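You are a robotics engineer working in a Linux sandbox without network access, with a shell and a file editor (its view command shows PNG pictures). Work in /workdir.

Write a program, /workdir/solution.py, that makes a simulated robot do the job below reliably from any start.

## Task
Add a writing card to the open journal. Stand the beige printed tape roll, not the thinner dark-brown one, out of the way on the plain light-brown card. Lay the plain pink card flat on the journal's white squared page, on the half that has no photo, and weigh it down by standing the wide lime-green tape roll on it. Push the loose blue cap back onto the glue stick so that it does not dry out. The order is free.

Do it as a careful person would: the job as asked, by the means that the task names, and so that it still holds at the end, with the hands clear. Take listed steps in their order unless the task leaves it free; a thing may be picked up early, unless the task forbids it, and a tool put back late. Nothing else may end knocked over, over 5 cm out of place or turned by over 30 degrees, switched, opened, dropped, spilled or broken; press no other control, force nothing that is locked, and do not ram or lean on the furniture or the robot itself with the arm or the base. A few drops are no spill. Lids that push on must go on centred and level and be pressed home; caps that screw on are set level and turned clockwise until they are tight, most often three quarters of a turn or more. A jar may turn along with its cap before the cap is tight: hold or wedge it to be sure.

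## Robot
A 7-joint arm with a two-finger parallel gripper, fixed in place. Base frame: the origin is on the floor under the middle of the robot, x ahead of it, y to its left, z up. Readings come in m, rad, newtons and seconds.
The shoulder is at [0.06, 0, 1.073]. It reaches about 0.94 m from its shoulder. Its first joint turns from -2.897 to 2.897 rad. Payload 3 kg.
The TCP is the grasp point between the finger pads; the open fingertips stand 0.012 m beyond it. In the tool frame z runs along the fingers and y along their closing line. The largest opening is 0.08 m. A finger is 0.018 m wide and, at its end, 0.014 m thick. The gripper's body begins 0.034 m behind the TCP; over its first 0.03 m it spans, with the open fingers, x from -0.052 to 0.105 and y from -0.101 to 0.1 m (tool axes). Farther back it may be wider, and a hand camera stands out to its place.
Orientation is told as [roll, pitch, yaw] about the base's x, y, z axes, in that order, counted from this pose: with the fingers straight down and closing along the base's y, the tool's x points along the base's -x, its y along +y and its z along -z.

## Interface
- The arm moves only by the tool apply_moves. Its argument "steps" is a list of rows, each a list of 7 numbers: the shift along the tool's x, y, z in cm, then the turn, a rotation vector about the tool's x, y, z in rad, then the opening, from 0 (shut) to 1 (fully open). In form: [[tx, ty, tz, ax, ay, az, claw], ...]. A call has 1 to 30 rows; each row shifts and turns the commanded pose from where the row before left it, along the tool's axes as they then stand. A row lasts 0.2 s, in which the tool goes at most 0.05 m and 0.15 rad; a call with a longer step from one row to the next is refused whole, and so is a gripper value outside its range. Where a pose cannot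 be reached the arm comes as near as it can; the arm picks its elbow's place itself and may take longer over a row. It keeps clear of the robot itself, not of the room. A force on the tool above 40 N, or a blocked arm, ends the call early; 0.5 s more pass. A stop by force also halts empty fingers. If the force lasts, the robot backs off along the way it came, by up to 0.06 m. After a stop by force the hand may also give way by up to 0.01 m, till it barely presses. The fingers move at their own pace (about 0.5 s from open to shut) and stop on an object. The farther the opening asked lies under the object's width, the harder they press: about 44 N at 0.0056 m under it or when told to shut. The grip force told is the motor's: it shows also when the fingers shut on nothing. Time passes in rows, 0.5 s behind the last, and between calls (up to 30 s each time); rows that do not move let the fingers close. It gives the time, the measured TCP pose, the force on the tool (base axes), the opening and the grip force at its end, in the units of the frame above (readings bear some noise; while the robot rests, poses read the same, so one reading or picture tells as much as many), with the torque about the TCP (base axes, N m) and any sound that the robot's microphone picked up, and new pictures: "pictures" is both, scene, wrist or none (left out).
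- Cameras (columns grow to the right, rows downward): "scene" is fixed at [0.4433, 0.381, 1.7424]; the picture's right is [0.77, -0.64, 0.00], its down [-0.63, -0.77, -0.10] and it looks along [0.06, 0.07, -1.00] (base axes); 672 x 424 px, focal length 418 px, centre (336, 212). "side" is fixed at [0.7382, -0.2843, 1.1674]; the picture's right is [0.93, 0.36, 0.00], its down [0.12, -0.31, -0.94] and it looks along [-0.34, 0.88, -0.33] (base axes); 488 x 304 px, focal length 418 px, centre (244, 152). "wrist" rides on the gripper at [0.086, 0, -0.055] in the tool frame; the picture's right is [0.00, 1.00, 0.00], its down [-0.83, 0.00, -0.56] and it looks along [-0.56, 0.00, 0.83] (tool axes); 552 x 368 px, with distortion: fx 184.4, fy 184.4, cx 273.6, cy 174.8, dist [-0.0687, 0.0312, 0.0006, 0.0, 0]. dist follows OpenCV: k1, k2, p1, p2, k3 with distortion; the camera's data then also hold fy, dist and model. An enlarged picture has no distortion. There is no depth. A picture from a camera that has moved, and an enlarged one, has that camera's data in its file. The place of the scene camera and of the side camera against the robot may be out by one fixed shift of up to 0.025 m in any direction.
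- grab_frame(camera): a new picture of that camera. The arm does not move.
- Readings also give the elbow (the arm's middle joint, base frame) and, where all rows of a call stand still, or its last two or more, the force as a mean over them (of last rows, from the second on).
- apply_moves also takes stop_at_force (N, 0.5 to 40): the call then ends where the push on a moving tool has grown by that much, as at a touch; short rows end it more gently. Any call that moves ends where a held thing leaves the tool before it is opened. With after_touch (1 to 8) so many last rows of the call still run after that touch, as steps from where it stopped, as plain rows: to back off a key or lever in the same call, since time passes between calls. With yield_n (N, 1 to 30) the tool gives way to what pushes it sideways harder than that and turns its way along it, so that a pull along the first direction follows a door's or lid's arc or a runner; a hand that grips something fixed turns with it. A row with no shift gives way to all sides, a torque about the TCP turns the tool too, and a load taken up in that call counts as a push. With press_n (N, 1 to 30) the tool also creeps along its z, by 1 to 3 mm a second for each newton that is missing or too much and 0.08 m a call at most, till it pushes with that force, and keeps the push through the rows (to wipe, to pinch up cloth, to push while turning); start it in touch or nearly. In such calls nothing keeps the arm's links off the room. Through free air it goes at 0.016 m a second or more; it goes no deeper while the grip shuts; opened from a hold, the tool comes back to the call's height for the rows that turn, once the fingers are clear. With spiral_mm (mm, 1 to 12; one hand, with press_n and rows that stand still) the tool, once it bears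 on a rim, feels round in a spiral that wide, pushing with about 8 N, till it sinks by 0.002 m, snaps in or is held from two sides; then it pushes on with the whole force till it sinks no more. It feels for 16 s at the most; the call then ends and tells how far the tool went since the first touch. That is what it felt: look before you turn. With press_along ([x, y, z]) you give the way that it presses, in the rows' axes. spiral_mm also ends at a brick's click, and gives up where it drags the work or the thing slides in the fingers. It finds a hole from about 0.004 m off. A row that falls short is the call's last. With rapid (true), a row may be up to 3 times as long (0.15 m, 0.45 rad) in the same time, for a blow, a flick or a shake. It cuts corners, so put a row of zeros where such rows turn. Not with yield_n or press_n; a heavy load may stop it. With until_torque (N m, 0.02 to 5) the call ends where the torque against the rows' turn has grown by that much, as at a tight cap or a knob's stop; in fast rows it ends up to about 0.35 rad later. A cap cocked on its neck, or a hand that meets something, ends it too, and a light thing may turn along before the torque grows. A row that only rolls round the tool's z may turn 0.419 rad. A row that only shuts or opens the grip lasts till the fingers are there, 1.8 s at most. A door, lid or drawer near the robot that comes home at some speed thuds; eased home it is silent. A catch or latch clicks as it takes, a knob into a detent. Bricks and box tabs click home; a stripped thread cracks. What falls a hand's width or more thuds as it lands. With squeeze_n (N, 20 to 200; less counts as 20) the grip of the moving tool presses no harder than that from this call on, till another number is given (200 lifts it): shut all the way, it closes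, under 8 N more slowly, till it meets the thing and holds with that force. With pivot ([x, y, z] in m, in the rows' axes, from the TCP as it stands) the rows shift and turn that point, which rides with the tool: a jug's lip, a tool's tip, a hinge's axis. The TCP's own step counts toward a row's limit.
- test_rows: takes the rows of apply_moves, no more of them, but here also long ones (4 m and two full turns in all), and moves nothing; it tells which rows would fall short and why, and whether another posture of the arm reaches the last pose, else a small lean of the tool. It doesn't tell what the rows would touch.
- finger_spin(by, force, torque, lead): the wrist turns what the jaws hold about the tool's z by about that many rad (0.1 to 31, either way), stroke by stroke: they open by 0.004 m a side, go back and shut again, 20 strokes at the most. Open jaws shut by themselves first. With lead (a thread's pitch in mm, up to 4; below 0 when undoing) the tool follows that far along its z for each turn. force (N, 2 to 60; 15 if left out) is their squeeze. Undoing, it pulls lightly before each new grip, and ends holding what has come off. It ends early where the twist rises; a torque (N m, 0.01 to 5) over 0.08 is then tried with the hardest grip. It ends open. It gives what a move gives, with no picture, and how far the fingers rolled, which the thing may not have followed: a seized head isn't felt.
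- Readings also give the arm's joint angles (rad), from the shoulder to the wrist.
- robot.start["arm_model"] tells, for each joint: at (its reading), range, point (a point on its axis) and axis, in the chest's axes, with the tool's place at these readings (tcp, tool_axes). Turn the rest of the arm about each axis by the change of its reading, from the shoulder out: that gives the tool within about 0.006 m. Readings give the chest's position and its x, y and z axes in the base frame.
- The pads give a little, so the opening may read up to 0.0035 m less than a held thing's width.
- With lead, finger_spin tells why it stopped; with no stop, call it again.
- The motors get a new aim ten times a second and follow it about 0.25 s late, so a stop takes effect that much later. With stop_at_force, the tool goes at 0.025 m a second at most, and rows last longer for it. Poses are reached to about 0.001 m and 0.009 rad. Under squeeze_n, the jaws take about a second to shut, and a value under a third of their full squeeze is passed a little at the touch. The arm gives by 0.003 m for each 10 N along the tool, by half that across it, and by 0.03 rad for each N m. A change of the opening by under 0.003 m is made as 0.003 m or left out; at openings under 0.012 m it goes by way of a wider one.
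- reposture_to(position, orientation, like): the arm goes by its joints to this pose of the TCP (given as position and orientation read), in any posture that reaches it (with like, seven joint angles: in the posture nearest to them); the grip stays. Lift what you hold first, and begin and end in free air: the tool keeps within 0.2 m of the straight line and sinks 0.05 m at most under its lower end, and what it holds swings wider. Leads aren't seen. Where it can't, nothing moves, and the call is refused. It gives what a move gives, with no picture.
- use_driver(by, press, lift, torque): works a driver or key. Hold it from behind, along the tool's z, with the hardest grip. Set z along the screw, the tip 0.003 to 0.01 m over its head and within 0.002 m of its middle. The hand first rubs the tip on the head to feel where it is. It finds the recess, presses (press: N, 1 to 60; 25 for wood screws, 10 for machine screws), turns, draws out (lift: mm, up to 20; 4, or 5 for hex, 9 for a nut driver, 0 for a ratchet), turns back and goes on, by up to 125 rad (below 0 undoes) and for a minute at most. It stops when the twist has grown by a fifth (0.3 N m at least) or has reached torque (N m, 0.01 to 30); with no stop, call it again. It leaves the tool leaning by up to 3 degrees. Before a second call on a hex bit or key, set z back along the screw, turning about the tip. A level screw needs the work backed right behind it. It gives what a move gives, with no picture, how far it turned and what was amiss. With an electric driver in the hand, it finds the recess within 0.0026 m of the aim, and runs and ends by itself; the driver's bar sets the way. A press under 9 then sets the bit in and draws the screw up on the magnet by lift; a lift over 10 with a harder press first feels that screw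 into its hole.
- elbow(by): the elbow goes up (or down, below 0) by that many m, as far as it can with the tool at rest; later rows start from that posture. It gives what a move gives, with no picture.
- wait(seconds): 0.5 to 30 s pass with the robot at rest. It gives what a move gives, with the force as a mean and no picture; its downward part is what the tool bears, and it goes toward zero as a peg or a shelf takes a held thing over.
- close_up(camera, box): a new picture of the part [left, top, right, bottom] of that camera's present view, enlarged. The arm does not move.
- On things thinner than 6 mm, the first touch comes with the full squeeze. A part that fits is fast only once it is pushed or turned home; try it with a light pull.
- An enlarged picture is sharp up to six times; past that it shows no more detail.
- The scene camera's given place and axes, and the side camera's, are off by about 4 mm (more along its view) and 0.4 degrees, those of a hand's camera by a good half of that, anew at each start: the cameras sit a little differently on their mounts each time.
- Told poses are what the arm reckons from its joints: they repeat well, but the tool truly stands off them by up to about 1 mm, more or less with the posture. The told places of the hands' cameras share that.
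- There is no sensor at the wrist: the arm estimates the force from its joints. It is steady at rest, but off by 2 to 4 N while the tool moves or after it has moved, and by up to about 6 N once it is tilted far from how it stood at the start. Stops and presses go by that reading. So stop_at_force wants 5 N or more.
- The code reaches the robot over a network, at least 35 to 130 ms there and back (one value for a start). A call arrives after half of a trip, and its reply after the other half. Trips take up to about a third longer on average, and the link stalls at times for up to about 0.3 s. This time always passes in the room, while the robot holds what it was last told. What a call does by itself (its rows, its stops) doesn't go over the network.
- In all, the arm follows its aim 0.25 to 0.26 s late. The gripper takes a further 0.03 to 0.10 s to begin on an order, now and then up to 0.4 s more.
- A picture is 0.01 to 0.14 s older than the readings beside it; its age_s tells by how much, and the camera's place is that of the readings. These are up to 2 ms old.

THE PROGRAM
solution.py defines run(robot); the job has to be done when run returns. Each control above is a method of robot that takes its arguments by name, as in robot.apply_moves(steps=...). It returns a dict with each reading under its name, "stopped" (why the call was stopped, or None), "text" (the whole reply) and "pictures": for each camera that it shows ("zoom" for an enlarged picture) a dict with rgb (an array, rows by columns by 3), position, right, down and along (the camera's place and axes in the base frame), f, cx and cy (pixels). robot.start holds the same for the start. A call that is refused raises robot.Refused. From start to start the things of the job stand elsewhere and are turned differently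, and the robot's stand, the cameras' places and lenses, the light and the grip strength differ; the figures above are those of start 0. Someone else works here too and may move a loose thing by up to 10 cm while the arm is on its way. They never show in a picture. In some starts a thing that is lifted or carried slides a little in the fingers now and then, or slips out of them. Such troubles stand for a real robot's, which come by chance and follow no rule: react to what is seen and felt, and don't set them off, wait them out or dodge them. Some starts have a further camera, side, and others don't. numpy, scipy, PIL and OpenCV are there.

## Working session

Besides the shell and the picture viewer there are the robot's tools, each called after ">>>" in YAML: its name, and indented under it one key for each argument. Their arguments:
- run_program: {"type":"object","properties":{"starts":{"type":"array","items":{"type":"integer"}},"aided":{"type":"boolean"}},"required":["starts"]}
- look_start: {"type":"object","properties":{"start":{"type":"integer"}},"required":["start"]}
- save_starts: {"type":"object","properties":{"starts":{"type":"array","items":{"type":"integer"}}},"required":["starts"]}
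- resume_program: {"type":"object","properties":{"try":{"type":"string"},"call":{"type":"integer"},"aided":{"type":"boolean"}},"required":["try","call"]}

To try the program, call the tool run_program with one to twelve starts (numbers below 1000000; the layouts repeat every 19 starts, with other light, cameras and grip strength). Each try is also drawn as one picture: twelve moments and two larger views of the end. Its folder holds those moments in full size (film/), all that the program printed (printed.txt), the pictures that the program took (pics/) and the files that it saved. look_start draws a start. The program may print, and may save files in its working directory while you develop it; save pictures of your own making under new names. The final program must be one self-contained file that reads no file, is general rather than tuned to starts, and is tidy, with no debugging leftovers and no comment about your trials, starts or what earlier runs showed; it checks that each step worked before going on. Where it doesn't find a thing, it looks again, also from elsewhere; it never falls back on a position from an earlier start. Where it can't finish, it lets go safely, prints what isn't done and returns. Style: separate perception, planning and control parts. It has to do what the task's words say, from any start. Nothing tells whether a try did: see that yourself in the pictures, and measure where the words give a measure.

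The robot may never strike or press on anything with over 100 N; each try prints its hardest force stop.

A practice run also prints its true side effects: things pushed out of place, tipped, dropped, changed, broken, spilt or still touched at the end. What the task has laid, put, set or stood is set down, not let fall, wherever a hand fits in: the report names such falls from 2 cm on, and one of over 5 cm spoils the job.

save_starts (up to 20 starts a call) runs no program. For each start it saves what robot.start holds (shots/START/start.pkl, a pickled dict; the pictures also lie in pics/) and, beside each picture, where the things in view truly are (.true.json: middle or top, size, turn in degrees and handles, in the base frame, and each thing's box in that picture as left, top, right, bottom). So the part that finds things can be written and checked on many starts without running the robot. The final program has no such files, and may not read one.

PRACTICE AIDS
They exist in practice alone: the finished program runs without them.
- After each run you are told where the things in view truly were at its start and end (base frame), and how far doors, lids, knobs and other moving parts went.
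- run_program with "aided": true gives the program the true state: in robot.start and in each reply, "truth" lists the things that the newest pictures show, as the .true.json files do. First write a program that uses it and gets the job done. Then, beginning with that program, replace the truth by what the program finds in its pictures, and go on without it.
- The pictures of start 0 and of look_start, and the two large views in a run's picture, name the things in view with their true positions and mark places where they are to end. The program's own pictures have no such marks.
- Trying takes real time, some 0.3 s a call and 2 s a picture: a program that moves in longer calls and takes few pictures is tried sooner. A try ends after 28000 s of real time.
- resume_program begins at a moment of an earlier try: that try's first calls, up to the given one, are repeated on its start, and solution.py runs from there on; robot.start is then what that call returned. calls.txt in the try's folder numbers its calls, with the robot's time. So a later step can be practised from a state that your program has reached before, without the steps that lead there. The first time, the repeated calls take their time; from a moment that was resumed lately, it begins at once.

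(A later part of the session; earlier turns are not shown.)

>>> run_program:
  starts: [1022,1023,1024,1025,1026,1027,1028,1029,1030,1031,1032,1033]

```text
start 1022: the program ran to its end; ended at 284 s after 177 calls; force stops 0; side effects: none; picture: runs/063_start1022/film.png
truly, at the start (base frame, m): vintage label tape roll middle [0.347, 0.706, 0.767], turned 72.0 degrees; kraft journalling card middle [0.216, 0.392, 0.75], turned 165.0 degrees; pink journalling card middle [0.338, 0.32, 0.75], turned 124.0 degrees; squared page lower half top [0.371, 0.699, 0.754], turned 2.0 degrees; wide lime tape roll middle [0.109, 0.731, 0.766], turned 157.0 degrees; glue stick middle [0.508, 0.406, 0.79], turned -173.0 degrees
truly, at the end (base frame, m): vintage label tape roll middle [0.217, 0.392, 0.763], turned 69.0 degrees; kraft journalling card middle [0.216, 0.392, 0.75], turned 165.0 degrees; pink journalling card middle [0.369, 0.7, 0.755], turned -180.0 degrees; squared page lower half top [0.371, 0.699, 0.754], turned 2.0 degrees; wide lime tape roll middle [0.37, 0.699, 0.771], turned 137.0 degrees; glue stick middle [0.507, 0.407, 0.79], turned -173.0 degrees; glue cap middle [0.507, 0.407, 0.829], turned -175.0 degrees; bead page marker middle [0.437, 0.643, 0.755], turned to 0.4 degrees (shut -100.0, open 100.0); bead page marker middle [0.421, 0.642, 0.755], turned to 0.4 degrees (shut -100.0, open 100.0); small kraft tape roll middle [0.623, 0.66, 0.756], turned -78.0 degrees; double-sided tape roll middle [0.738, 0.588, 0.754], turned -93.0 degrees; playground photo middle [0.708, 0.661, 0.751], its own corners [[0.68, 0.599, 0.751], [0.756, 0.613, 0.751], [0.735, 0.723, 0.751], [0.66, 0.709, 0.751]], 100% lying open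; black tape roll middle [0.617, 0.719, 0.756], turned -125.0 degrees; checked page middle [0.468, 0.758, 0.757], turned to -0.0 degrees (shut 0.0, open 180.0); botanical book page middle [0.728, 0.658, 0.75], its own corners [[0.69, 0.57, 0.75], [0.808, 0.605, 0.75], [0.766, 0.747, 0.75], [0.648, 0.712, 0.75]], 100% lying open; tea-stained page middle [0.47, 0.758, 0.756], turned to -0.0 degrees (shut 0.0, open 180.0)
truly, parts that move: bead page marker turns from -100 (shut) to 100 (open) degrees: 0.4 at the start, 0.4 to 0.4 on the way, 0.4 at the end; bead page marker turns from -100 (shut) to 100 (open) degrees: 0.4 at the start, 0.4 to 0.4 on the way, 0.4 at the end; squared page turns from 0 (shut) to 180 (open) degrees: 180 at the start, 180 to 180 on the way, 180 at the end; journal front cover turns from 0 (shut) to 180 (open) degrees: 180 at the start, 180 to 180 on the way, 180 at the end; checked page turns from 0 (shut) to 180 (open) degrees: -0 at the start, -0 to -0 on the way, -0 at the end; tea-stained page turns from 0 (shut) to 180 (open) degrees: -0 at the start, -0 to -0 on the way, -0 at the end; blue page turns from 0 (shut) to 180 (open) degrees: -0 at the start, -0 to -0 on the way, -0 at the end; wallet flap turns from 179 (shut) to 0 (open) degrees: -0 at the start, -0 to -0 on the way, -0 at the end
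All done.

start 1023: the program ran to its end; ended at 265 s after 174 calls; force stops 0; side effects: none; picture: runs/063_start1023/film.png
truly, at the start (base frame, m): vintage label tape roll middle [0.427, 0.702, 0.767], turned -28.0 degrees; kraft journalling card middle [0.247, 0.372, 0.75], turned 46.0 degrees; pink journalling card middle [0.36, 0.333, 0.75], turned -172.0 degrees; squared page lower half top [0.421, 0.699, 0.754], turned 2.0 degrees; wide lime tape roll middle [0.159, 0.731, 0.766], turned 157.0 degrees; glue stick middle [0.708, 0.338, 0.79], turned -61.0 degrees; black journal pen middle [0.056, 0.547, 0.755], turned 2.0 degrees; pen cap middle [0.11, 0.549, 0.756], turned 2.0 degrees; meadow sticker photo middle [0.027, 0.616, 0.751], turned 0.0 degrees; beach sticker photo middle [-0.057, 0.616, 0.751], turned 0.0 degrees; sticker liner board middle [-0.015, 0.68, 0.751], turned 0.0 degrees; floral washi strip middle [0.03, 0.692, 0.751], turned 1.0 degrees; vintage washi strip middle [-0.06, 0.692, 0.751], turned 2.0 degrees; star washi strip middle [0.03, 0.728, 0.751], turned -1.0 degrees; navy washi strip middle [-0.06, 0.728, 0.751], turned 0.0 degrees; cream journalling card middle [-0.165, 0.69, 0.75], turned 4.0 degrees
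truly, at the end (base frame, m): vintage label tape roll middle [0.247, 0.373, 0.763], turned -27.0 degrees; kraft journalling card middle [0.247, 0.372, 0.75], turned 46.0 degrees; pink journalling card middle [0.421, 0.7, 0.755], turned -180.0 degrees; squared page lower half top [0.421, 0.699, 0.754], turned 2.0 degrees; wide lime tape roll middle [0.422, 0.7, 0.771], turned 138.0 degrees; glue stick middle [0.709, 0.338, 0.79], turned -61.0 degrees; glue cap middle [0.709, 0.338, 0.829], turned -15.0 degrees; double-sided tape roll middle [0.788, 0.588, 0.754], turned -93.0 degrees; small kraft tape roll middle [0.673, 0.66, 0.756], turned -78.0 degrees; playground photo middle [0.758, 0.661, 0.751], its own corners [[0.73, 0.599, 0.751], [0.806, 0.613, 0.751], [0.785, 0.723, 0.751], [0.71, 0.709, 0.751]], 100% lying open; botanical book page middle [0.778, 0.658, 0.75], its own corners [[0.74, 0.57, 0.75], [0.858, 0.605, 0.75], [0.816, 0.747, 0.75], [0.698, 0.712, 0.75]], 100% lying open; bead page marker middle [0.487, 0.643, 0.755], turned to 0.4 degrees (shut -100.0, open 100.0); bead page marker middle [0.471, 0.642, 0.755], turned to 0.4 degrees (shut -100.0, open 100.0); black tape roll middle [0.667, 0.719, 0.756], turned -125.0 degrees; navy tape roll middle [0.744, 0.715, 0.757], turned 16.0 degrees; poem page middle [0.856, 0.685, 0.751], its own corners [[0.745, 0.633, 0.751], [0.885, 0.566, 0.75], [0.965, 0.737, 0.763], [0.828, 0.805, 0.75]], 100% lying open
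truly, parts that move: squared page turns from 0 (shut) to 180 (open) degrees: 180 at the start, 180 to 180.1 on the way, 180 at the end; journal front cover turns from 0 (shut) to 180 (open) degrees: 180 at the start, 180 to 180 on the way, 180 at the end; checked page turns from 0 (shut) to 180 (open) degrees: -0 at the start, -0 to -0 on the way, -0 at the end; tea-stained page turns from 0 (shut) to 180 (open) degrees: -0 at the start, -0 to -0 on the way, -0 at the end; blue page turns from 0 (shut) to 180 (open) degrees: -0 at the start, -0 to -0 on the way, -0 at the end; wallet flap turns from 179 (shut) to 0 (open) degrees: -0 at the start, -0 to -0 on the way, -0 at the end; bead page marker turns from -100 (shut) to 100 (open) degrees: 0.4 at the start, 0.4 to 0.4 on the way, 0.4 at the end; bead page marker turns from -100 (shut) to 100 (open) degrees: 0.4 at the start, 0.4 to 0.4 on the way, 0.4 at the end
All done.

start 1024: the program ran to its end; ended at 299 s after 186 calls; force stops 0; side effects: none; picture: runs/063_start1024/film.png
truly, at the start (base frame, m): vintage label tape roll middle [0.64, -0.478, 0.767], turned -143.0 degrees; kraft journalling card middle [0.35, -0.303, 0.75], turned 45.0 degrees; pink journalling card middle [0.262, -0.461, 0.75], turned -179.0 degrees; squared page lower half top [0.649, -0.471, 0.754], turned -88.0 degrees; wide lime tape roll middle [0.681, -0.209, 0.766], turned 67.0 degrees; glue stick middle [0.254, -0.764, 0.79], turned -97.0 degrees
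truly, at the end (base frame, m): vintage label tape roll middle [0.35, -0.303, 0.763], turned -151.0 degrees; kraft journalling card middle [0.35, -0.303, 0.75], turned 45.0 degrees; pink journalling card middle [0.649, -0.471, 0.755], turned -88.0 degrees; squared page lower half top [0.649, -0.471, 0.754], turned -88.0 degrees; wide lime tape roll middle [0.648, -0.472, 0.771], turned 47.0 degrees; glue stick middle [0.254, -0.766, 0.79], turned -96.0 degrees; glue cap middle [0.254, -0.766, 0.829], turned -105.0 degrees; double-sided tape roll middle [0.538, -0.838, 0.754], turned 177.0 degrees; small kraft tape roll middle [0.61, -0.723, 0.756], turned -168.0 degrees; playground photo middle [0.611, -0.808, 0.751], its own corners [[0.549, -0.781, 0.751], [0.563, -0.856, 0.751], [0.673, -0.835, 0.751], [0.659, -0.76, 0.751]], 100% lying open; botanical book page middle [0.608, -0.828, 0.75], its own corners [[0.52, -0.79, 0.75], [0.555, -0.908, 0.75], [0.697, -0.866, 0.75], [0.662, -0.748, 0.75]], 100% lying open; bead page marker middle [0.593, -0.538, 0.755], turned to 0.4 degrees (shut -100.0, open 100.0); bead page marker middle [0.592, -0.521, 0.755], turned to 0.4 degrees (shut -100.0, open 100.0)
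truly, parts that move: bead page marker turns from -100 (shut) to 100 (open) degrees: 0.4 at the start, 0.4 to 0.4 on the way, 0.4 at the end; bead page marker turns from -100 (shut) to 100 (open) degrees: 0.4 at the start, 0.4 to 0.4 on the way, 0.4 at the end; squared page turns from 0 (shut) to 180 (open) degrees: 180 at the start, 180 to 180 on the way, 180 at the end; journal front cover turns from 0 (shut) to 180 (open) degrees: 180 at the start, 180 to 180 on the way, 180 at the end; checked page turns from 0 (shut) to 180 (open) degrees: -0 at the start, -0 to -0 on the way, -0 at the end; tea-stained page turns from 0 (shut) to 180 (open) degrees: -0 at the start, -0 to -0 on the way, -0 at the end; blue page turns from 0 (shut) to 180 (open) degrees: -0 at the start, -0 to -0 on the way, -0 at the end; wallet flap turns from 179 (shut) to 0 (open) degrees: -0 at the start, -0 to -0 on the way, -0 at the end
All done.

start 1025: the program ran to its end; ended at 294 s after 205 calls; force stops 0; side effects: none; picture: runs/063_start1025/film.png
truly, at the start (base frame, m): vintage label tape roll middle [0.398, 0.695, 0.767], turned -103.0 degrees; kraft journalling card middle [0.282, 0.497, 0.75], turned -90.0 degrees; pink journalling card middle [0.407, 0.449, 0.75], turned 159.0 degrees; squared page lower half top [0.421, 0.699, 0.754], turned 2.0 degrees; wide lime tape roll middle [0.159, 0.731, 0.766], turned 157.0 degrees; glue stick middle [0.758, 0.347, 0.79], turned 161.0 degrees; black journal pen middle [0.056, 0.547, 0.755], turned 2.0 degrees; pen cap middle [0.11, 0.549, 0.756], turned 2.0 degrees; meadow sticker photo middle [0.027, 0.616, 0.751], turned 0.0 degrees; beach sticker photo middle [-0.057, 0.616, 0.751], turned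 0.0 degrees; sticker liner board middle [-0.015, 0.68, 0.751], turned 0.0 degrees; floral washi strip middle [0.03, 0.692, 0.751], turned 1.0 degrees; vintage washi strip middle [-0.06, 0.692, 0.751], turned 2.0 degrees; cream journalling card middle [-0.165, 0.69, 0.75], turned 4.0 degrees; star washi strip middle [0.03, 0.728, 0.751], turned -1.0 degrees; navy washi strip middle [-0.06, 0.728, 0.751], turned 0.0 degrees
truly, at the end (base frame, m): vintage label tape roll middle [0.284, 0.496, 0.763], turned -99.0 degrees; kraft journalling card middle [0.282, 0.497, 0.75], turned -90.0 degrees; pink journalling card middle [0.418, 0.7, 0.755], turned -180.0 degrees; squared page lower half top [0.421, 0.699, 0.754], turned 2.0 degrees; wide lime tape roll middle [0.419, 0.7, 0.771], turned 137.0 degrees; glue stick middle [0.759, 0.347, 0.79], turned 161.0 degrees; glue cap middle [0.759, 0.347, 0.829], turned -15.0 degrees; double-sided tape roll middle [0.788, 0.588, 0.754], turned -93.0 degrees; small kraft tape roll middle [0.673, 0.66, 0.756], turned -78.0 degrees; playground photo middle [0.758, 0.661, 0.751], its own corners [[0.73, 0.599, 0.751], [0.806, 0.613, 0.751], [0.785, 0.723, 0.751], [0.71, 0.709, 0.751]], 100% lying open; botanical book page middle [0.778, 0.658, 0.75], its own corners [[0.74, 0.57, 0.75], [0.858, 0.605, 0.75], [0.816, 0.747, 0.75], [0.698, 0.712, 0.75]], 100% lying open; poem page middle [0.856, 0.685, 0.751], its own corners [[0.745, 0.633, 0.751], [0.885, 0.566, 0.75], [0.965, 0.737, 0.763], [0.828, 0.805, 0.75]], 100% lying open; navy tape roll middle [0.744, 0.715, 0.757], turned 16.0 degrees; bead page marker middle [0.487, 0.643, 0.755], turned to 0.4 degrees (shut -100.0, open 100.0); black tape roll middle [0.667, 0.719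, 0.756], turned -125.0 degrees; bead page marker middle [0.471, 0.642, 0.755], turned to 0.4 degrees (shut -100.0, open 100.0)
truly, parts that move: bead page marker turns from -100 (shut) to 100 (open) degrees: 0.4 at the start, 0.4 to 0.4 on the way, 0.4 at the end; bead page marker turns from -100 (shut) to 100 (open) degrees: 0.4 at the start, 0.4 to 0.4 on the way, 0.4 at the end; squared page turns from 0 (shut) to 180 (open) degrees: 180 at the start, 180 to 180 on the way, 180 at the end; journal front cover turns from 0 (shut) to 180 (open) degrees: 180 at the start, 180 to 180 on the way, 180 at the end; checked page turns from 0 (shut) to 180 (open) degrees: -0 at the start, -0 to -0 on the way, -0 at the end; tea-stained page turns from 0 (shut) to 180 (open) degrees: -0 at the start, -0 to -0 on the way, -0 at the end; blue page turns from 0 (shut) to 180 (open) degrees: -0 at the start, -0 to -0 on the way, -0 at the end; wallet flap turns from 179 (shut) to 0 (open) degrees: -0 at the start, -0 to -0 on the way, -0 at the end
Setback: it slipped out of the fingers
All done.

start 1026: the program ran to its end; ended at 302 s after 203 calls; force stops 0; side effects: label was pushed out of place; label was pushed out of place; label was pushed out of place; label was pushed out of place; label was pushed out of place; picture: runs/063_start1026/film.png
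truly, at the start (base frame, m): vintage label tape roll middle [0.449, 0.684, 0.767], turned -25.0 degrees; kraft journalling card middle [0.346, 0.486, 0.75], turned 51.0 degrees; pink journalling card middle [0.413, 0.318, 0.75], turned -154.0 degrees; squared page lower half top [0.471, 0.699, 0.754], turned 2.0 degrees; wide lime tape roll middle [0.209, 0.731, 0.766], turned 157.0 degrees; glue stick middle [0.759, 0.343, 0.79], turned 45.0 degrees
truly, at the end (base frame, m): vintage label tape roll middle [0.346, 0.487, 0.763], turned -28.0 degrees; kraft journalling card middle [0.346, 0.486, 0.75], turned 51.0 degrees; pink journalling card middle [0.47, 0.7, 0.755], turned -179.0 degrees; squared page lower half top [0.471, 0.699, 0.754], turned 2.0 degrees; wide lime tape roll middle [0.467, 0.696, 0.771], turned 62.0 degrees; glue stick middle [0.76, 0.343, 0.79], turned 44.0 degrees; glue cap middle [0.76, 0.343, 0.829], turned -14.0 degrees; double-sided tape roll middle [0.838, 0.588, 0.754], turned -93.0 degrees; small kraft tape roll middle [0.723, 0.66, 0.756], turned -78.0 degrees; playground photo middle [0.808, 0.661, 0.751], its own corners [[0.78, 0.599, 0.751], [0.856, 0.613, 0.751], [0.835, 0.723, 0.751], [0.76, 0.709, 0.751]], 100% lying open; botanical book page middle [0.828, 0.658, 0.75], its own corners [[0.79, 0.57, 0.75], [0.908, 0.605, 0.75], [0.866, 0.747, 0.75], [0.748, 0.712, 0.75]], 100% lying open; bead page marker middle [0.537, 0.643, 0.755], turned to 0.4 degrees (shut -100.0, open 100.0); bead page marker middle [0.521, 0.642, 0.755], turned to 0.4 degrees (shut -100.0, open 100.0); black tape roll middle [0.717, 0.719, 0.756], turned -125.0 degrees; navy tape roll middle [0.794, 0.715, 0.757], turned 16.0 degrees; poem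 page middle [0.906, 0.685, 0.751], its own corners [[0.795, 0.633, 0.751], [0.935, 0.566, 0.75], [1.015, 0.737, 0.763], [0.878, 0.805, 0.75]], 100% lying open
truly, parts that move: bead page marker turns from -100 (shut) to 100 (open) degrees: 0.4 at the start, 0.4 to 0.4 on the way, 0.4 at the end; bead page marker turns from -100 (shut) to 100 (open) degrees: 0.4 at the start, 0.4 to 0.4 on the way, 0.4 at the end; squared page turns from 0 (shut) to 180 (open) degrees: 180 at the start, 180 to 180.1 on the way, 180 at the end; journal front cover turns from 0 (shut) to 180 (open) degrees: 180 at the start, 180 to 180 on the way, 180 at the end; checked page turns from 0 (shut) to 180 (open) degrees: -0 at the start, -0 to -0 on the way, -0 at the end; tea-stained page turns from 0 (shut) to 180 (open) degrees: -0 at the start, -0 to -0 on the way, -0 at the end; blue page turns from 0 (shut) to 180 (open) degrees: -0 at the start, -0 to -0 on the way, -0 at the end; wallet flap turns from 179 (shut) to 0 (open) degrees: -0 at the start, -0 to -0 on the way, -0 at the end
Setback: the robot refused reposture_to: it found no way there; nothing moved
Setback: the lime roll has moved
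All done.

start 1027: the program ran to its end; ended at 268 s after 177 calls; force stops 0; side effects: none; picture: runs/063_start1027/film.png
truly, at the start (base frame, m): vintage label tape roll middle [0.451, 0.713, 0.767], turned -31.0 degrees; kraft journalling card middle [0.327, 0.509, 0.75], turned -103.0 degrees; pink journalling card middle [0.363, 0.333, 0.75], turned -77.0 degrees; squared page lower half top [0.471, 0.699, 0.754], turned 2.0 degrees; wide lime tape roll middle [0.209, 0.731, 0.766], turned 157.0 degrees; glue stick middle [0.757, 0.387, 0.79], turned 154.0 degrees
truly, at the end (base frame, m): vintage label tape roll middle [0.325, 0.508, 0.763], turned -173.0 degrees; kraft journalling card middle [0.327, 0.509, 0.75], turned -103.0 degrees; pink journalling card middle [0.469, 0.7, 0.755], turned 0.0 degrees; squared page lower half top [0.471, 0.699, 0.754], turned 2.0 degrees; wide lime tape roll middle [0.469, 0.701, 0.771], turned 136.0 degrees; glue stick middle [0.757, 0.388, 0.79], turned 153.0 degrees; glue cap middle [0.757, 0.388, 0.829], turned -10.0 degrees; double-sided tape roll middle [0.838, 0.588, 0.754], turned -93.0 degrees; small kraft tape roll middle [0.723, 0.66, 0.756], turned -78.0 degrees; playground photo middle [0.808, 0.661, 0.751], its own corners [[0.78, 0.599, 0.751], [0.856, 0.613, 0.751], [0.835, 0.723, 0.751], [0.76, 0.709, 0.751]], 100% lying open; botanical book page middle [0.828, 0.658, 0.75], its own corners [[0.79, 0.57, 0.75], [0.908, 0.605, 0.75], [0.866, 0.747, 0.75], [0.748, 0.712, 0.75]], 100% lying open; bead page marker middle [0.537, 0.643, 0.755], turned to 0.4 degrees (shut -100.0, open 100.0); bead page marker middle [0.521, 0.642, 0.755], turned to 0.4 degrees (shut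 -100.0, open 100.0); black tape roll middle [0.717, 0.719, 0.756], turned -125.0 degrees; navy tape roll middle [0.794, 0.715, 0.757], turned 16.0 degrees; poem page middle [0.906, 0.685, 0.751], its own corners [[0.795, 0.633, 0.751], [0.935, 0.566, 0.75], [1.015, 0.737, 0.763], [0.878, 0.805, 0.75]], 100% lying open
truly, parts that move: bead page marker turns from -100 (shut) to 100 (open) degrees: 0.4 at the start, 0.4 to 0.4 on the way, 0.4 at the end; bead page marker turns from -100 (shut) to 100 (open) degrees: 0.4 at the start, 0.4 to 0.4 on the way, 0.4 at the end; squared page turns from 0 (shut) to 180 (open) degrees: 180 at the start, 180 to 180 on the way, 180 at the end; journal front cover turns from 0 (shut) to 180 (open) degrees: 180 at the start, 180 to 180 on the way, 180 at the end; checked page turns from 0 (shut) to 180 (open) degrees: -0 at the start, -0 to -0 on the way, -0 at the end; tea-stained page turns from 0 (shut) to 180 (open) degrees: -0 at the start, -0 to -0 on the way, -0 at the end; blue page turns from 0 (shut) to 180 (open) degrees: -0 at the start, -0 to -0 on the way, -0 at the end; wallet flap turns from 179 (shut) to 0 (open) degrees: -0 at the start, -0 to -0 on the way, -0 at the end
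All done.

start 1028: the program ran to its end; ended at 322 s after 224 calls; force stops 0; side effects: none; picture: runs/063_start1028/film.png
truly, at the start (base frame, m): vintage label tape roll middle [0.649, -0.458, 0.767], turned 104.0 degrees; kraft journalling card middle [0.313, -0.299, 0.75], turned 146.0 degrees; pink journalling card middle [0.264, -0.472, 0.75], turned 48.0 degrees; squared page lower half top [0.649, -0.471, 0.754], turned -88.0 degrees; wide lime tape roll middle [0.681, -0.209, 0.766], turned 67.0 degrees; glue stick middle [0.209, -0.78, 0.79], turned 90.0 degrees; black journal pen middle [0.497, -0.106, 0.755], turned -88.0 degrees; pen cap middle [0.499, -0.16, 0.756], turned -88.0 degrees; meadow sticker photo middle [0.566, -0.077, 0.751], turned -90.0 degrees; beach sticker photo middle [0.566, 0.007, 0.751], turned -90.0 degrees; floral washi strip middle [0.642, -0.08, 0.751], turned -89.0 degrees; sticker liner board middle [0.63, -0.035, 0.751], turned -90.0 degrees; vintage washi strip middle [0.642, 0.01, 0.751], turned -88.0 degrees; star washi strip middle [0.678, -0.08, 0.751], turned -91.0 degrees; navy washi strip middle [0.678, 0.01, 0.751], turned -90.0 degrees; word sticker middle [0.724, -0.09, 0.751], turned -90.0 degrees
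truly, at the end (base frame, m): vintage label tape roll middle [0.313, -0.3, 0.763], turned 90.0 degrees; kraft journalling card middle [0.313, -0.299, 0.75], turned 146.0 degrees; pink journalling card middle [0.65, -0.471, 0.755], turned 90.0 degrees; squared page lower half top [0.649, -0.471, 0.754], turned -88.0 degrees; wide lime tape roll middle [0.65, -0.472, 0.771], turned 47.0 degrees; glue stick middle [0.209, -0.781, 0.79], turned 91.0 degrees; glue cap middle [0.209, -0.781, 0.829], turned -109.0 degrees; double-sided tape roll middle [0.538, -0.838, 0.754], turned 177.0 degrees; small kraft tape roll middle [0.61, -0.723, 0.756], turned -168.0 degrees; playground photo middle [0.611, -0.808, 0.751], its own corners [[0.549, -0.78, 0.751], [0.563, -0.856, 0.751], [0.673, -0.835, 0.751], [0.659, -0.76, 0.751]], 100% lying open; botanical book page middle [0.608, -0.828, 0.75], its own corners [[0.52, -0.79, 0.75], [0.555, -0.908, 0.75], [0.697, -0.866, 0.75], [0.662, -0.748, 0.75]], 100% lying open
truly, parts that move: squared page turns from 0 (shut) to 180 (open) degrees: 180 at the start, 180 to 180 on the way, 180 at the end; journal front cover turns from 0 (shut) to 180 (open) degrees: 180 at the start, 180 to 180 on the way, 180 at the end; checked page turns from 0 (shut) to 180 (open) degrees: -0 at the start, -0 to -0 on the way, -0 at the end; tea-stained page turns from 0 (shut) to 180 (open) degrees: -0 at the start, -0 to -0 on the way, -0 at the end; blue page turns from 0 (shut) to 180 (open) degrees: -0 at the start, -0 to -0 on the way, -0 at the end; bead page marker turns from -100 (shut) to 100 (open) degrees: 0.4 at the start, 0.4 to 0.4 on the way, 0.4 at the end; bead page marker turns from -100 (shut) to 100 (open) degrees: 0.4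 at the start, 0.4 to 0.4 on the way, 0.4 at the end; wallet flap turns from 179 (shut) to 0 (open) degrees: -0 at the start, -0 to -0 on the way, -0 at the end
Setback: it slipped out of the fingers
Setback: it slipped out of the fingers
Setback: it slipped out of the fingers
All done.

start 1029: the program ran to its end; ended at 340 s after 224 calls; force stops 0; side effects: none; picture: runs/063_start1029/film.png
truly, at the start (base frame, m): vintage label tape roll middle [0.631, 0.505, 0.767], turned -54.0 degrees; kraft journalling card middle [0.302, 0.394, 0.75], turned 59.0 degrees; pink journalling card middle [0.405, 0.268, 0.75], turned 140.0 degrees; squared page lower half top [0.65, 0.48, 0.754], turned -43.0 degrees; wide lime tape roll middle [0.487, 0.687, 0.766], turned 112.0 degrees; glue stick middle [0.774, -0.097, 0.79], turned 30.0 degrees; pen cap middle [0.324, 0.594, 0.756], turned -43.0 degrees; black journal pen middle [0.285, 0.63, 0.755], turned -43.0 degrees; meadow sticker photo middle [0.313, 0.699, 0.751], turned -45.0 degrees
truly, at the end (base frame, m): vintage label tape roll middle [0.302, 0.393, 0.763], turned -37.0 degrees; kraft journalling card middle [0.302, 0.394, 0.75], turned 59.0 degrees; pink journalling card middle [0.649, 0.483, 0.755], turned 135.0 degrees; squared page lower half top [0.651, 0.48, 0.754], turned -43.0 degrees; wide lime tape roll middle [0.65, 0.482, 0.771], turned 93.0 degrees; glue stick middle [0.774, -0.097, 0.79], turned 30.0 degrees; glue cap middle [0.774, -0.097, 0.829], turned -70.0 degrees; double-sided tape roll middle [0.832, 0.142, 0.754], turned -138.0 degrees; botanical book page middle [0.874, 0.199, 0.75], its own corners [[0.785, 0.163, 0.75], [0.893, 0.104,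 0.75], [0.963, 0.235, 0.75], [0.855, 0.293, 0.75]], 100% lying open; playground photo middle [0.862, 0.215, 0.751], its own corners [[0.799, 0.19, 0.751], [0.862, 0.147, 0.751], [0.925, 0.239, 0.751], [0.862, 0.283, 0.751]], 100% lying open; poem page middle [0.949, 0.162, 0.751], its own corners [[0.833, 0.204, 0.751], [0.884, 0.057, 0.75], [1.062, 0.122, 0.763], [1.013, 0.267, 0.75]], 100% lying open; small kraft tape roll middle [0.802, 0.274, 0.756], turned -123.0 degrees; navy tape roll middle [0.89, 0.263, 0.757], turned -29.0 degrees; charcoal tape roll middle [0.936, 0.241, 0.761], turned 18.0 degrees; peach paper sheet middle [0.948, 0.231, 0.75], its own corners [[0.844, 0.196, 0.75], [0.959, 0.121, 0.75], [1.053, 0.267, 0.75], [0.938, 0.341, 0.75]], 100% lying open; scalloped note card middle [0.946, 0.26, 0.751], its own corners [[0.908, 0.262, 0.751], [0.964, 0.226, 0.751], [0.985, 0.259, 0.75], [0.929, 0.295, 0.751]], 100% lying open
truly, parts that move: squared page turns from 0 (shut) to 180 (open) degrees: 180 at the start, 180 to 180 on the way, 180 at the end; journal front cover turns from 0 (shut) to 180 (open) degrees: 180 at the start, 180 to 180 on the way, 180 at the end; checked page turns from 0 (shut) to 180 (open) degrees: -0 at the start, -0 to -0 on the way, -0 at the end; tea-stained page turns from 0 (shut) to 180 (open) degrees: -0 at the start, -0 to -0 on the way, -0 at the end; blue page turns from 0 (shut) to 180 (open) degrees: -0 at the start, -0 to -0 on the way, -0 at the end; wallet flap turns from 179 (shut) to 0 (open) degrees: -0 at the start, -0 to -0 on the way, -0 at the end; bead page marker turns from -100 (shut) to 100 (open) degrees: 0.4 at the start, 0.4 to 0.4 on the way, 0.4 at the end; bead page marker turns from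 -100 (shut) to 100 (open) degrees: 0.4 at the start, 0.4 to 0.4 on the way, 0.4 at the end
All done.

start 1030: the program ran to its end; ended at 291 s after 193 calls; force stops 0; side effects: none; picture: runs/063_start1030/film.png
truly, at the start (base frame, m): vintage label tape roll middle [0.485, 0.699, 0.767], turned 112.0 degrees; kraft journalling card middle [0.322, 0.464, 0.75], turned 156.0 degrees; pink journalling card middle [0.44, 0.406, 0.75], turned 154.0 degrees; squared page lower half top [0.471, 0.699, 0.754], turned 2.0 degrees; wide lime tape roll middle [0.209, 0.731, 0.766], turned 157.0 degrees; glue stick middle [0.726, 0.291, 0.79], turned -9.0 degrees
truly, at the end (base frame, m): vintage label tape roll middle [0.323, 0.463, 0.763], turned -44.0 degrees; kraft journalling card middle [0.322, 0.465, 0.75], turned 156.0 degrees; pink journalling card middle [0.47, 0.7, 0.755], turned -180.0 degrees; squared page lower half top [0.471, 0.699, 0.754], turned 2.0 degrees; wide lime tape roll middle [0.471, 0.697, 0.771], turned 138.0 degrees; glue stick middle [0.727, 0.292, 0.79], turned -9.0 degrees; glue cap middle [0.727, 0.292, 0.829], turned -17.0 degrees; double-sided tape roll middle [0.838, 0.588, 0.754], turned -93.0 degrees; small kraft tape roll middle [0.723, 0.66, 0.756], turned -78.0 degrees; bead page marker middle [0.537, 0.643, 0.755], turned to 0.4 degrees (shut -100.0, open 100.0); bead page marker middle [0.521, 0.642, 0.755], turned to 0.4 degrees (shut -100.0, open 100.0); playground photo middle [0.808, 0.661, 0.751], its own corners [[0.78, 0.599, 0.751], [0.856, 0.613, 0.751], [0.835, 0.723, 0.751], [0.76, 0.709, 0.751]], 100% lying open; botanical book page middle [0.828, 0.658, 0.75], its own corners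 [[0.79, 0.57, 0.75], [0.908, 0.605, 0.75], [0.866, 0.747, 0.75], [0.748, 0.712, 0.75]], 100% lying open
truly, parts that move: squared page turns from 0 (shut) to 180 (open) degrees: 180 at the start, 180 to 180 on the way, 180 at the end; journal front cover turns from 0 (shut) to 180 (open) degrees: 180 at the start, 180 to 180 on the way, 180 at the end; checked page turns from 0 (shut) to 180 (open) degrees: -0 at the start, -0 to -0 on the way, -0 at the end; tea-stained page turns from 0 (shut) to 180 (open) degrees: -0 at the start, -0 to -0 on the way, -0 at the end; blue page turns from 0 (shut) to 180 (open) degrees: -0 at the start, -0 to -0 on the way, -0 at the end; wallet flap turns from 179 (shut) to 0 (open) degrees: -0 at the start, -0 to -0 on the way, -0 at the end; bead page marker turns from -100 (shut) to 100 (open) degrees: 0.4 at the start, 0.4 to 0.4 on the way, 0.4 at the end; bead page marker turns from -100 (shut) to 100 (open) degrees: 0.4 at the start, 0.4 to 0.4 on the way, 0.4 at the end
All done.

start 1031: the program ran to its end; ended at 270 s after 177 calls; force stops 0; side effects: none; picture: runs/063_start1031/film.png
truly, at the start (base frame, m): vintage label tape roll middle [0.412, 0.708, 0.767], turned -35.0 degrees; kraft journalling card middle [0.241, 0.489, 0.75], turned -21.0 degrees; pink journalling card middle [0.383, 0.389, 0.75], turned 48.0 degrees; squared page lower half top [0.421, 0.699, 0.754], turned 2.0 degrees; wide lime tape roll middle [0.159, 0.731, 0.766], turned 157.0 degrees; glue stick middle [0.632, 0.278, 0.79], turned -156.0 degrees; black journal pen middle [0.056, 0.547, 0.755], turned 2.0 degrees; pen cap middle [0.11, 0.549, 0.756], turned 2.0 degrees; meadow sticker photo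 middle [0.027, 0.616, 0.751], turned 0.0 degrees; beach sticker photo middle [-0.057, 0.616, 0.751], turned 0.0 degrees; sticker liner board middle [-0.015, 0.68, 0.751], turned 0.0 degrees; floral washi strip middle [0.03, 0.692, 0.751], turned 1.0 degrees; vintage washi strip middle [-0.06, 0.692, 0.751], turned 2.0 degrees
truly, at the end (base frame, m): vintage label tape roll middle [0.241, 0.49, 0.763], turned -28.0 degrees; kraft journalling card middle [0.241, 0.489, 0.75], turned -21.0 degrees; pink journalling card middle [0.419, 0.7, 0.755], turned 0.0 degrees; squared page lower half top [0.421, 0.7, 0.754], turned 2.0 degrees; wide lime tape roll middle [0.419, 0.7, 0.771], turned 137.0 degrees; glue stick middle [0.631, 0.278, 0.79], turned -156.0 degrees; glue cap middle [0.631, 0.278, 0.829], turned -26.0 degrees; double-sided tape roll middle [0.788, 0.588, 0.754], turned -93.0 degrees; bead page marker middle [0.487, 0.644, 0.755], turned to 0.4 degrees (shut -100.0, open 100.0); bead page marker middle [0.471, 0.642, 0.755], turned to 0.4 degrees (shut -100.0, open 100.0); small kraft tape roll middle [0.673, 0.66, 0.756], turned -78.0 degrees
truly, parts that move: bead page marker turns from -100 (shut) to 100 (open) degrees: 0.4 at the start, 0.4 to 0.4 on the way, 0.4 at the end; bead page marker turns from -100 (shut) to 100 (open) degrees: 0.4 at the start, 0.4 to 0.4 on the way, 0.4 at the end; squared page turns from 0 (shut) to 180 (open) degrees: 180 at the start, 180 to 180 on the way, 180 at the end; journal front cover turns from 0 (shut) to 180 (open) degrees: 180 at the start, 180 to 180 on the way, 180 at the end; checked page turns from 0 (shut) to 180 (open) degrees: -0 at the start, -0 to -0 on the way, -0 at the end; tea-stained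 page turns from 0 (shut) to 180 (open) degrees: -0 at the start, -0 to -0 on the way, -0 at the end; blue page turns from 0 (shut) to 180 (open) degrees: -0 at the start, -0 to -0 on the way, -0 at the end; wallet flap turns from 179 (shut) to 0 (open) degrees: -0 at the start, -0 to -0 on the way, -0 at the end
All done.

start 1032: the program ran to its end; ended at 281 s after 184 calls; force stops 0; side effects: none; picture: runs/063_start1032/film.png
truly, at the start (base frame, m): vintage label tape roll middle [0.671, -0.399, 0.767], turned -7.0 degrees; kraft journalling card middle [0.431, -0.242, 0.75], turned 106.0 degrees; pink journalling card middle [0.32, -0.307, 0.75], turned 177.0 degrees; squared page lower half top [0.649, -0.421, 0.754], turned -88.0 degrees; wide lime tape roll middle [0.681, -0.159, 0.766], turned 67.0 degrees; glue stick middle [0.296, -0.636, 0.79], turned -10.0 degrees
truly, at the end (base frame, m): vintage label tape roll middle [0.432, -0.241, 0.763], turned -7.0 degrees; kraft journalling card middle [0.431, -0.242, 0.75], turned 106.0 degrees; pink journalling card middle [0.65, -0.418, 0.755], turned 90.0 degrees; squared page lower half top [0.649, -0.421, 0.754], turned -88.0 degrees; wide lime tape roll middle [0.651, -0.417, 0.771], turned 46.0 degrees; glue stick middle [0.296, -0.636, 0.79], turned -10.0 degrees; glue cap middle [0.296, -0.636, 0.829], turned -87.0 degrees; double-sided tape roll middle [0.538, -0.788, 0.754], turned 177.0 degrees; bead page marker middle [0.593, -0.487, 0.755], turned to 0.4 degrees (shut -100.0, open 100.0); bead page marker middle [0.592, -0.471, 0.755], turned to 0.4 degrees (shut -100.0, open 100.0); small kraft tape roll middle [0.61, -0.673, 0.756], turned -168.0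 degrees; playground photo middle [0.611, -0.758, 0.751], its own corners [[0.549, -0.73, 0.751], [0.563, -0.806, 0.751], [0.673, -0.785, 0.751], [0.659, -0.71, 0.751]], 100% lying open; botanical book page middle [0.608, -0.778, 0.75], its own corners [[0.52, -0.74, 0.75], [0.555, -0.858, 0.75], [0.697, -0.816, 0.75], [0.662, -0.698, 0.75]], 100% lying open; black tape roll middle [0.669, -0.667, 0.756], turned 145.0 degrees; navy tape roll middle [0.665, -0.744, 0.757], turned -74.0 degrees
truly, parts that move: bead page marker turns from -100 (shut) to 100 (open) degrees: 0.4 at the start, 0.4 to 0.4 on the way, 0.4 at the end; bead page marker turns from -100 (shut) to 100 (open) degrees: 0.4 at the start, 0.4 to 0.4 on the way, 0.4 at the end; squared page turns from 0 (shut) to 180 (open) degrees: 180 at the start, 180 to 180 on the way, 180 at the end; journal front cover turns from 0 (shut) to 180 (open) degrees: 180 at the start, 180 to 180 on the way, 180 at the end; checked page turns from 0 (shut) to 180 (open) degrees: -0 at the start, -0 to -0 on the way, -0 at the end; tea-stained page turns from 0 (shut) to 180 (open) degrees: -0 at the start, -0 to -0 on the way, -0 at the end; blue page turns from 0 (shut) to 180 (open) degrees: -0 at the start, -0 to -0 on the way, -0 at the end; wallet flap turns from 179 (shut) to 0 (open) degrees: -0 at the start, -0 to -0 on the way, -0 at the end
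All done.

start 1033: the program ran to its end; ended at 295 s after 191 calls; force stops 0; side effects: none; picture: runs/063_start1033/film.png
truly, at the start (base frame, m): vintage label tape roll middle [0.667, -0.455, 0.767], turned -166.0 degrees; kraft journalling card middle [0.362, -0.337, 0.75], turned -72.0 degrees; pink journalling card middle [0.342, -0.545, 0.75], turned -39.0 degrees; squared page lower half top [0.649, -0.471, 0.754], turned -88.0 degrees; wide lime tape roll middle [0.681, -0.209, 0.766], turned 67.0 degrees; glue stick middle [0.243, -0.613, 0.79], turned -158.0 degrees; pen cap middle [0.499, -0.16, 0.756], turned -88.0 degrees; black journal pen middle [0.497, -0.106, 0.755], turned -88.0 degrees; bead page marker middle [0.592, -0.521, 0.755], turned to 0.4 degrees (shut -100.0, open 100.0); meadow sticker photo middle [0.566, -0.077, 0.751], turned -90.0 degrees
truly, at the end (base frame, m): vintage label tape roll middle [0.362, -0.338, 0.763], turned -178.0 degrees; kraft journalling card middle [0.362, -0.337, 0.75], turned -72.0 degrees; pink journalling card middle [0.65, -0.468, 0.755], turned -90.0 degrees; squared page lower half top [0.649, -0.471, 0.754], turned -88.0 degrees; wide lime tape roll middle [0.649, -0.469, 0.771], turned 47.0 degrees; glue stick middle [0.243, -0.613, 0.79], turned -157.0 degrees; glue cap middle [0.243, -0.613, 0.829], turned -102.0 degrees; bead page marker middle [0.593, -0.538, 0.755], turned to 0.4 degrees (shut -100.0, open 100.0); bead page marker middle [0.592, -0.521, 0.755], turned to 0.4 degrees (shut -100.0, open 100.0); small kraft tape roll middle [0.61, -0.723, 0.756], turned -168.0 degrees; double-sided tape roll middle [0.538, -0.838, 0.754], turned 177.0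 degrees
truly, parts that move: bead page marker turns from -100 (shut) to 100 (open) degrees: 0.4 at the start, 0.4 to 0.4 on the way, 0.4 at the end; checked page turns from 0 (shut) to 180 (open) degrees: -0 at the start, -0 to -0 on the way, -0 at the end; tea-stained page turns from 0 (shut) to 180 (open) degrees: -0 at the start, -0 to -0 on the way, -0 at the end; blue page turns from 0 (shut) to 180 (open) degrees: -0 at the start, -0 to -0 on the way, -0 at the end; squared page turns from 0 (shut) to 180 (open) degrees: 180 at the start, 180 to 180 on the way, 180 at the end; journal front cover turns from 0 (shut) to 180 (open) degrees: 180 at the start, 180 to 180 on the way, 180 at the end; bead page marker turns from -100 (shut) to 100 (open) degrees: 0.4 at the start, 0.4 to 0.4 on the way, 0.4 at the end; bead page marker turns from -100 (shut) to 100 (open) degrees: 0.4 at the start, 0.4 to 0.4 on the way, 0.4 at the end
All done.
```

```bash
cd /workdir; md5sum solution.py dev/clean_v3.py; ls runs/063_start1026; cat runs/063_start1026/printed.txt; cat runs/063_start1026/calls.txt | head -150
```

```text
3971e65d3e6e1cfedac20529f96c3372  solution.py
3971e65d3e6e1cfedac20529f96c3372  dev/clean_v3.py
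calls.txt
film
film.png
pics
printed.txt
solution.py
Setback: the robot refused reposture_to: it found no way there; nothing moved
Setback: the lime roll has moved
All done.
1 2.6 s apply_moves
2 2.7 s close_up
3 6.0 s apply_moves
4 6.1 s close_up
5 9.4 s apply_moves
6 9.5 s close_up
7 12.9 s apply_moves
8 13.0 s close_up
9 17.0 s apply_moves
10 17.1 s close_up
11 19.7 s apply_moves
12 19.9 s close_up
13 21.1 s apply_moves
14 21.2 s close_up
15 23.4 s apply_moves
16 23.5 s close_up
17 27.5 s apply_moves
18 27.6 s close_up
19 31.2 s apply_moves
20 31.3 s close_up
21 32.2 s apply_moves
22 32.3 s close_up
23 35.1 s apply_moves
24 35.2 s close_up
25 36.7 s apply_moves
26 38.3 s apply_moves
27 40.9 s apply_moves
28 47.2 s apply_moves
29 49.0 s apply_moves
30 51.2 s apply_moves
31 54.2 s apply_moves
32 54.3 s close_up
33 56.4 s apply_moves
34 56.5 s close_up
35 58.6 s apply_moves
36 58.7 s close_up
37 60.3 s apply_moves
38 61.8 s apply_moves
39 61.9 s close_up
40 64.7 s apply_moves
41 64.8 s close_up
42 65.8 s apply_moves
43 67.2 s apply_moves
44 68.4 s apply_moves
45 70.6 s apply_moves
46 70.7 s close_up
47 71.6 s apply_moves
48 73.0 s apply_moves
49 79.6 s apply_moves
50 82.7 s apply_moves
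51 84.3 s apply_moves
52 85.3 s apply_moves
53 86.5 s apply_moves
54 87.5 s apply_moves
55 88.4 s apply_moves
56 88.5 s close_up
57 88.7 s close_up
58 90.5 s apply_moves
59 90.7 s close_up
60 93.8 s apply_moves
61 93.9 s grab_frame
62 96.7 s apply_moves
63 96.8 s grab_frame
64 98.2 s apply_moves
65 98.3 s close_up
66 98.5 s grab_frame
67 100.0 s apply_moves
68 101.5 s apply_moves
69 101.6 s close_up
70 103.9 s apply_moves
71 107.1 s apply_moves
72 109.0 s apply_moves
73 113.6 s apply_moves
74 115.6 s apply_moves
75 115.8 s close_up
76 118.3 s apply_moves
77 119.3 s apply_moves
78 120.3 s apply_moves
79 121.8 s apply_moves
80 121.9 s close_up
81 125.4 s apply_moves
82 125.6 s close_up
83 129.2 s apply_moves
84 129.3 s close_up
85 131.8 s apply_moves
86 131.9 s grab_frame
87 133.7 s apply_moves
88 133.8 s close_up
89 134.0 s grab_frame
90 136.1 s apply_moves
91 137.5 s apply_moves
92 137.7 s close_up
93 140.0 s apply_moves
94 144.0 s apply_moves
95 145.7 s apply_moves
96 150.9 s apply_moves
97 152.9 s apply_moves
98 153.0 s close_up
99 155.4 s apply_moves
100 158.2 s reposture_to
101 159.7 s apply_moves
102 159.8 s close_up
103 161.2 s apply_moves
104 164.5 s apply_moves
105 165.9 s apply_moves
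106 167.1 s apply_moves
107 169.3 s apply_moves
108 169.5 s close_up
109 170.3 s apply_moves
110 173.7 s apply_moves
111 173.9 s grab_frame
112 175.9 s apply_moves
113 180.1 s apply_moves
114 182.2 s apply_moves
115 186.2 s apply_moves
116 187.4 s apply_moves
117 188.6 s apply_moves
118 191.5 s apply_moves
119 191.6 s close_up
120 192.5 s apply_moves
121 193.6 s apply_moves
122 193.7 s close_up
123 193.9 s close_up
124 196.3 s apply_moves
125 196.5 s close_up
126 198.8 s apply_moves
127 198.9 s close_up
128 201.3 s apply_moves
129 201.4 s close_up
130 203.0 s apply_moves
131 204.2 s apply_moves
132 204.3 s close_up
133 205.4 s apply_moves
134 207.0 s apply_moves
135 208.1 s apply_moves
136 208.2 s close_up
137 208.4 s grab_frame
138 209.5 s apply_moves
139 209.6 s close_up
140 212.2 s apply_moves
141 212.3 s close_up
142 215.6 s apply_moves
143 215.8 s close_up
144 220.3 s apply_moves
145 221.5 s apply_moves
146 221.6 s close_up
147 224.9 s apply_moves
148 225.0 s close_up
149 226.0 s apply_moves
150 227.9 s apply_moves
```

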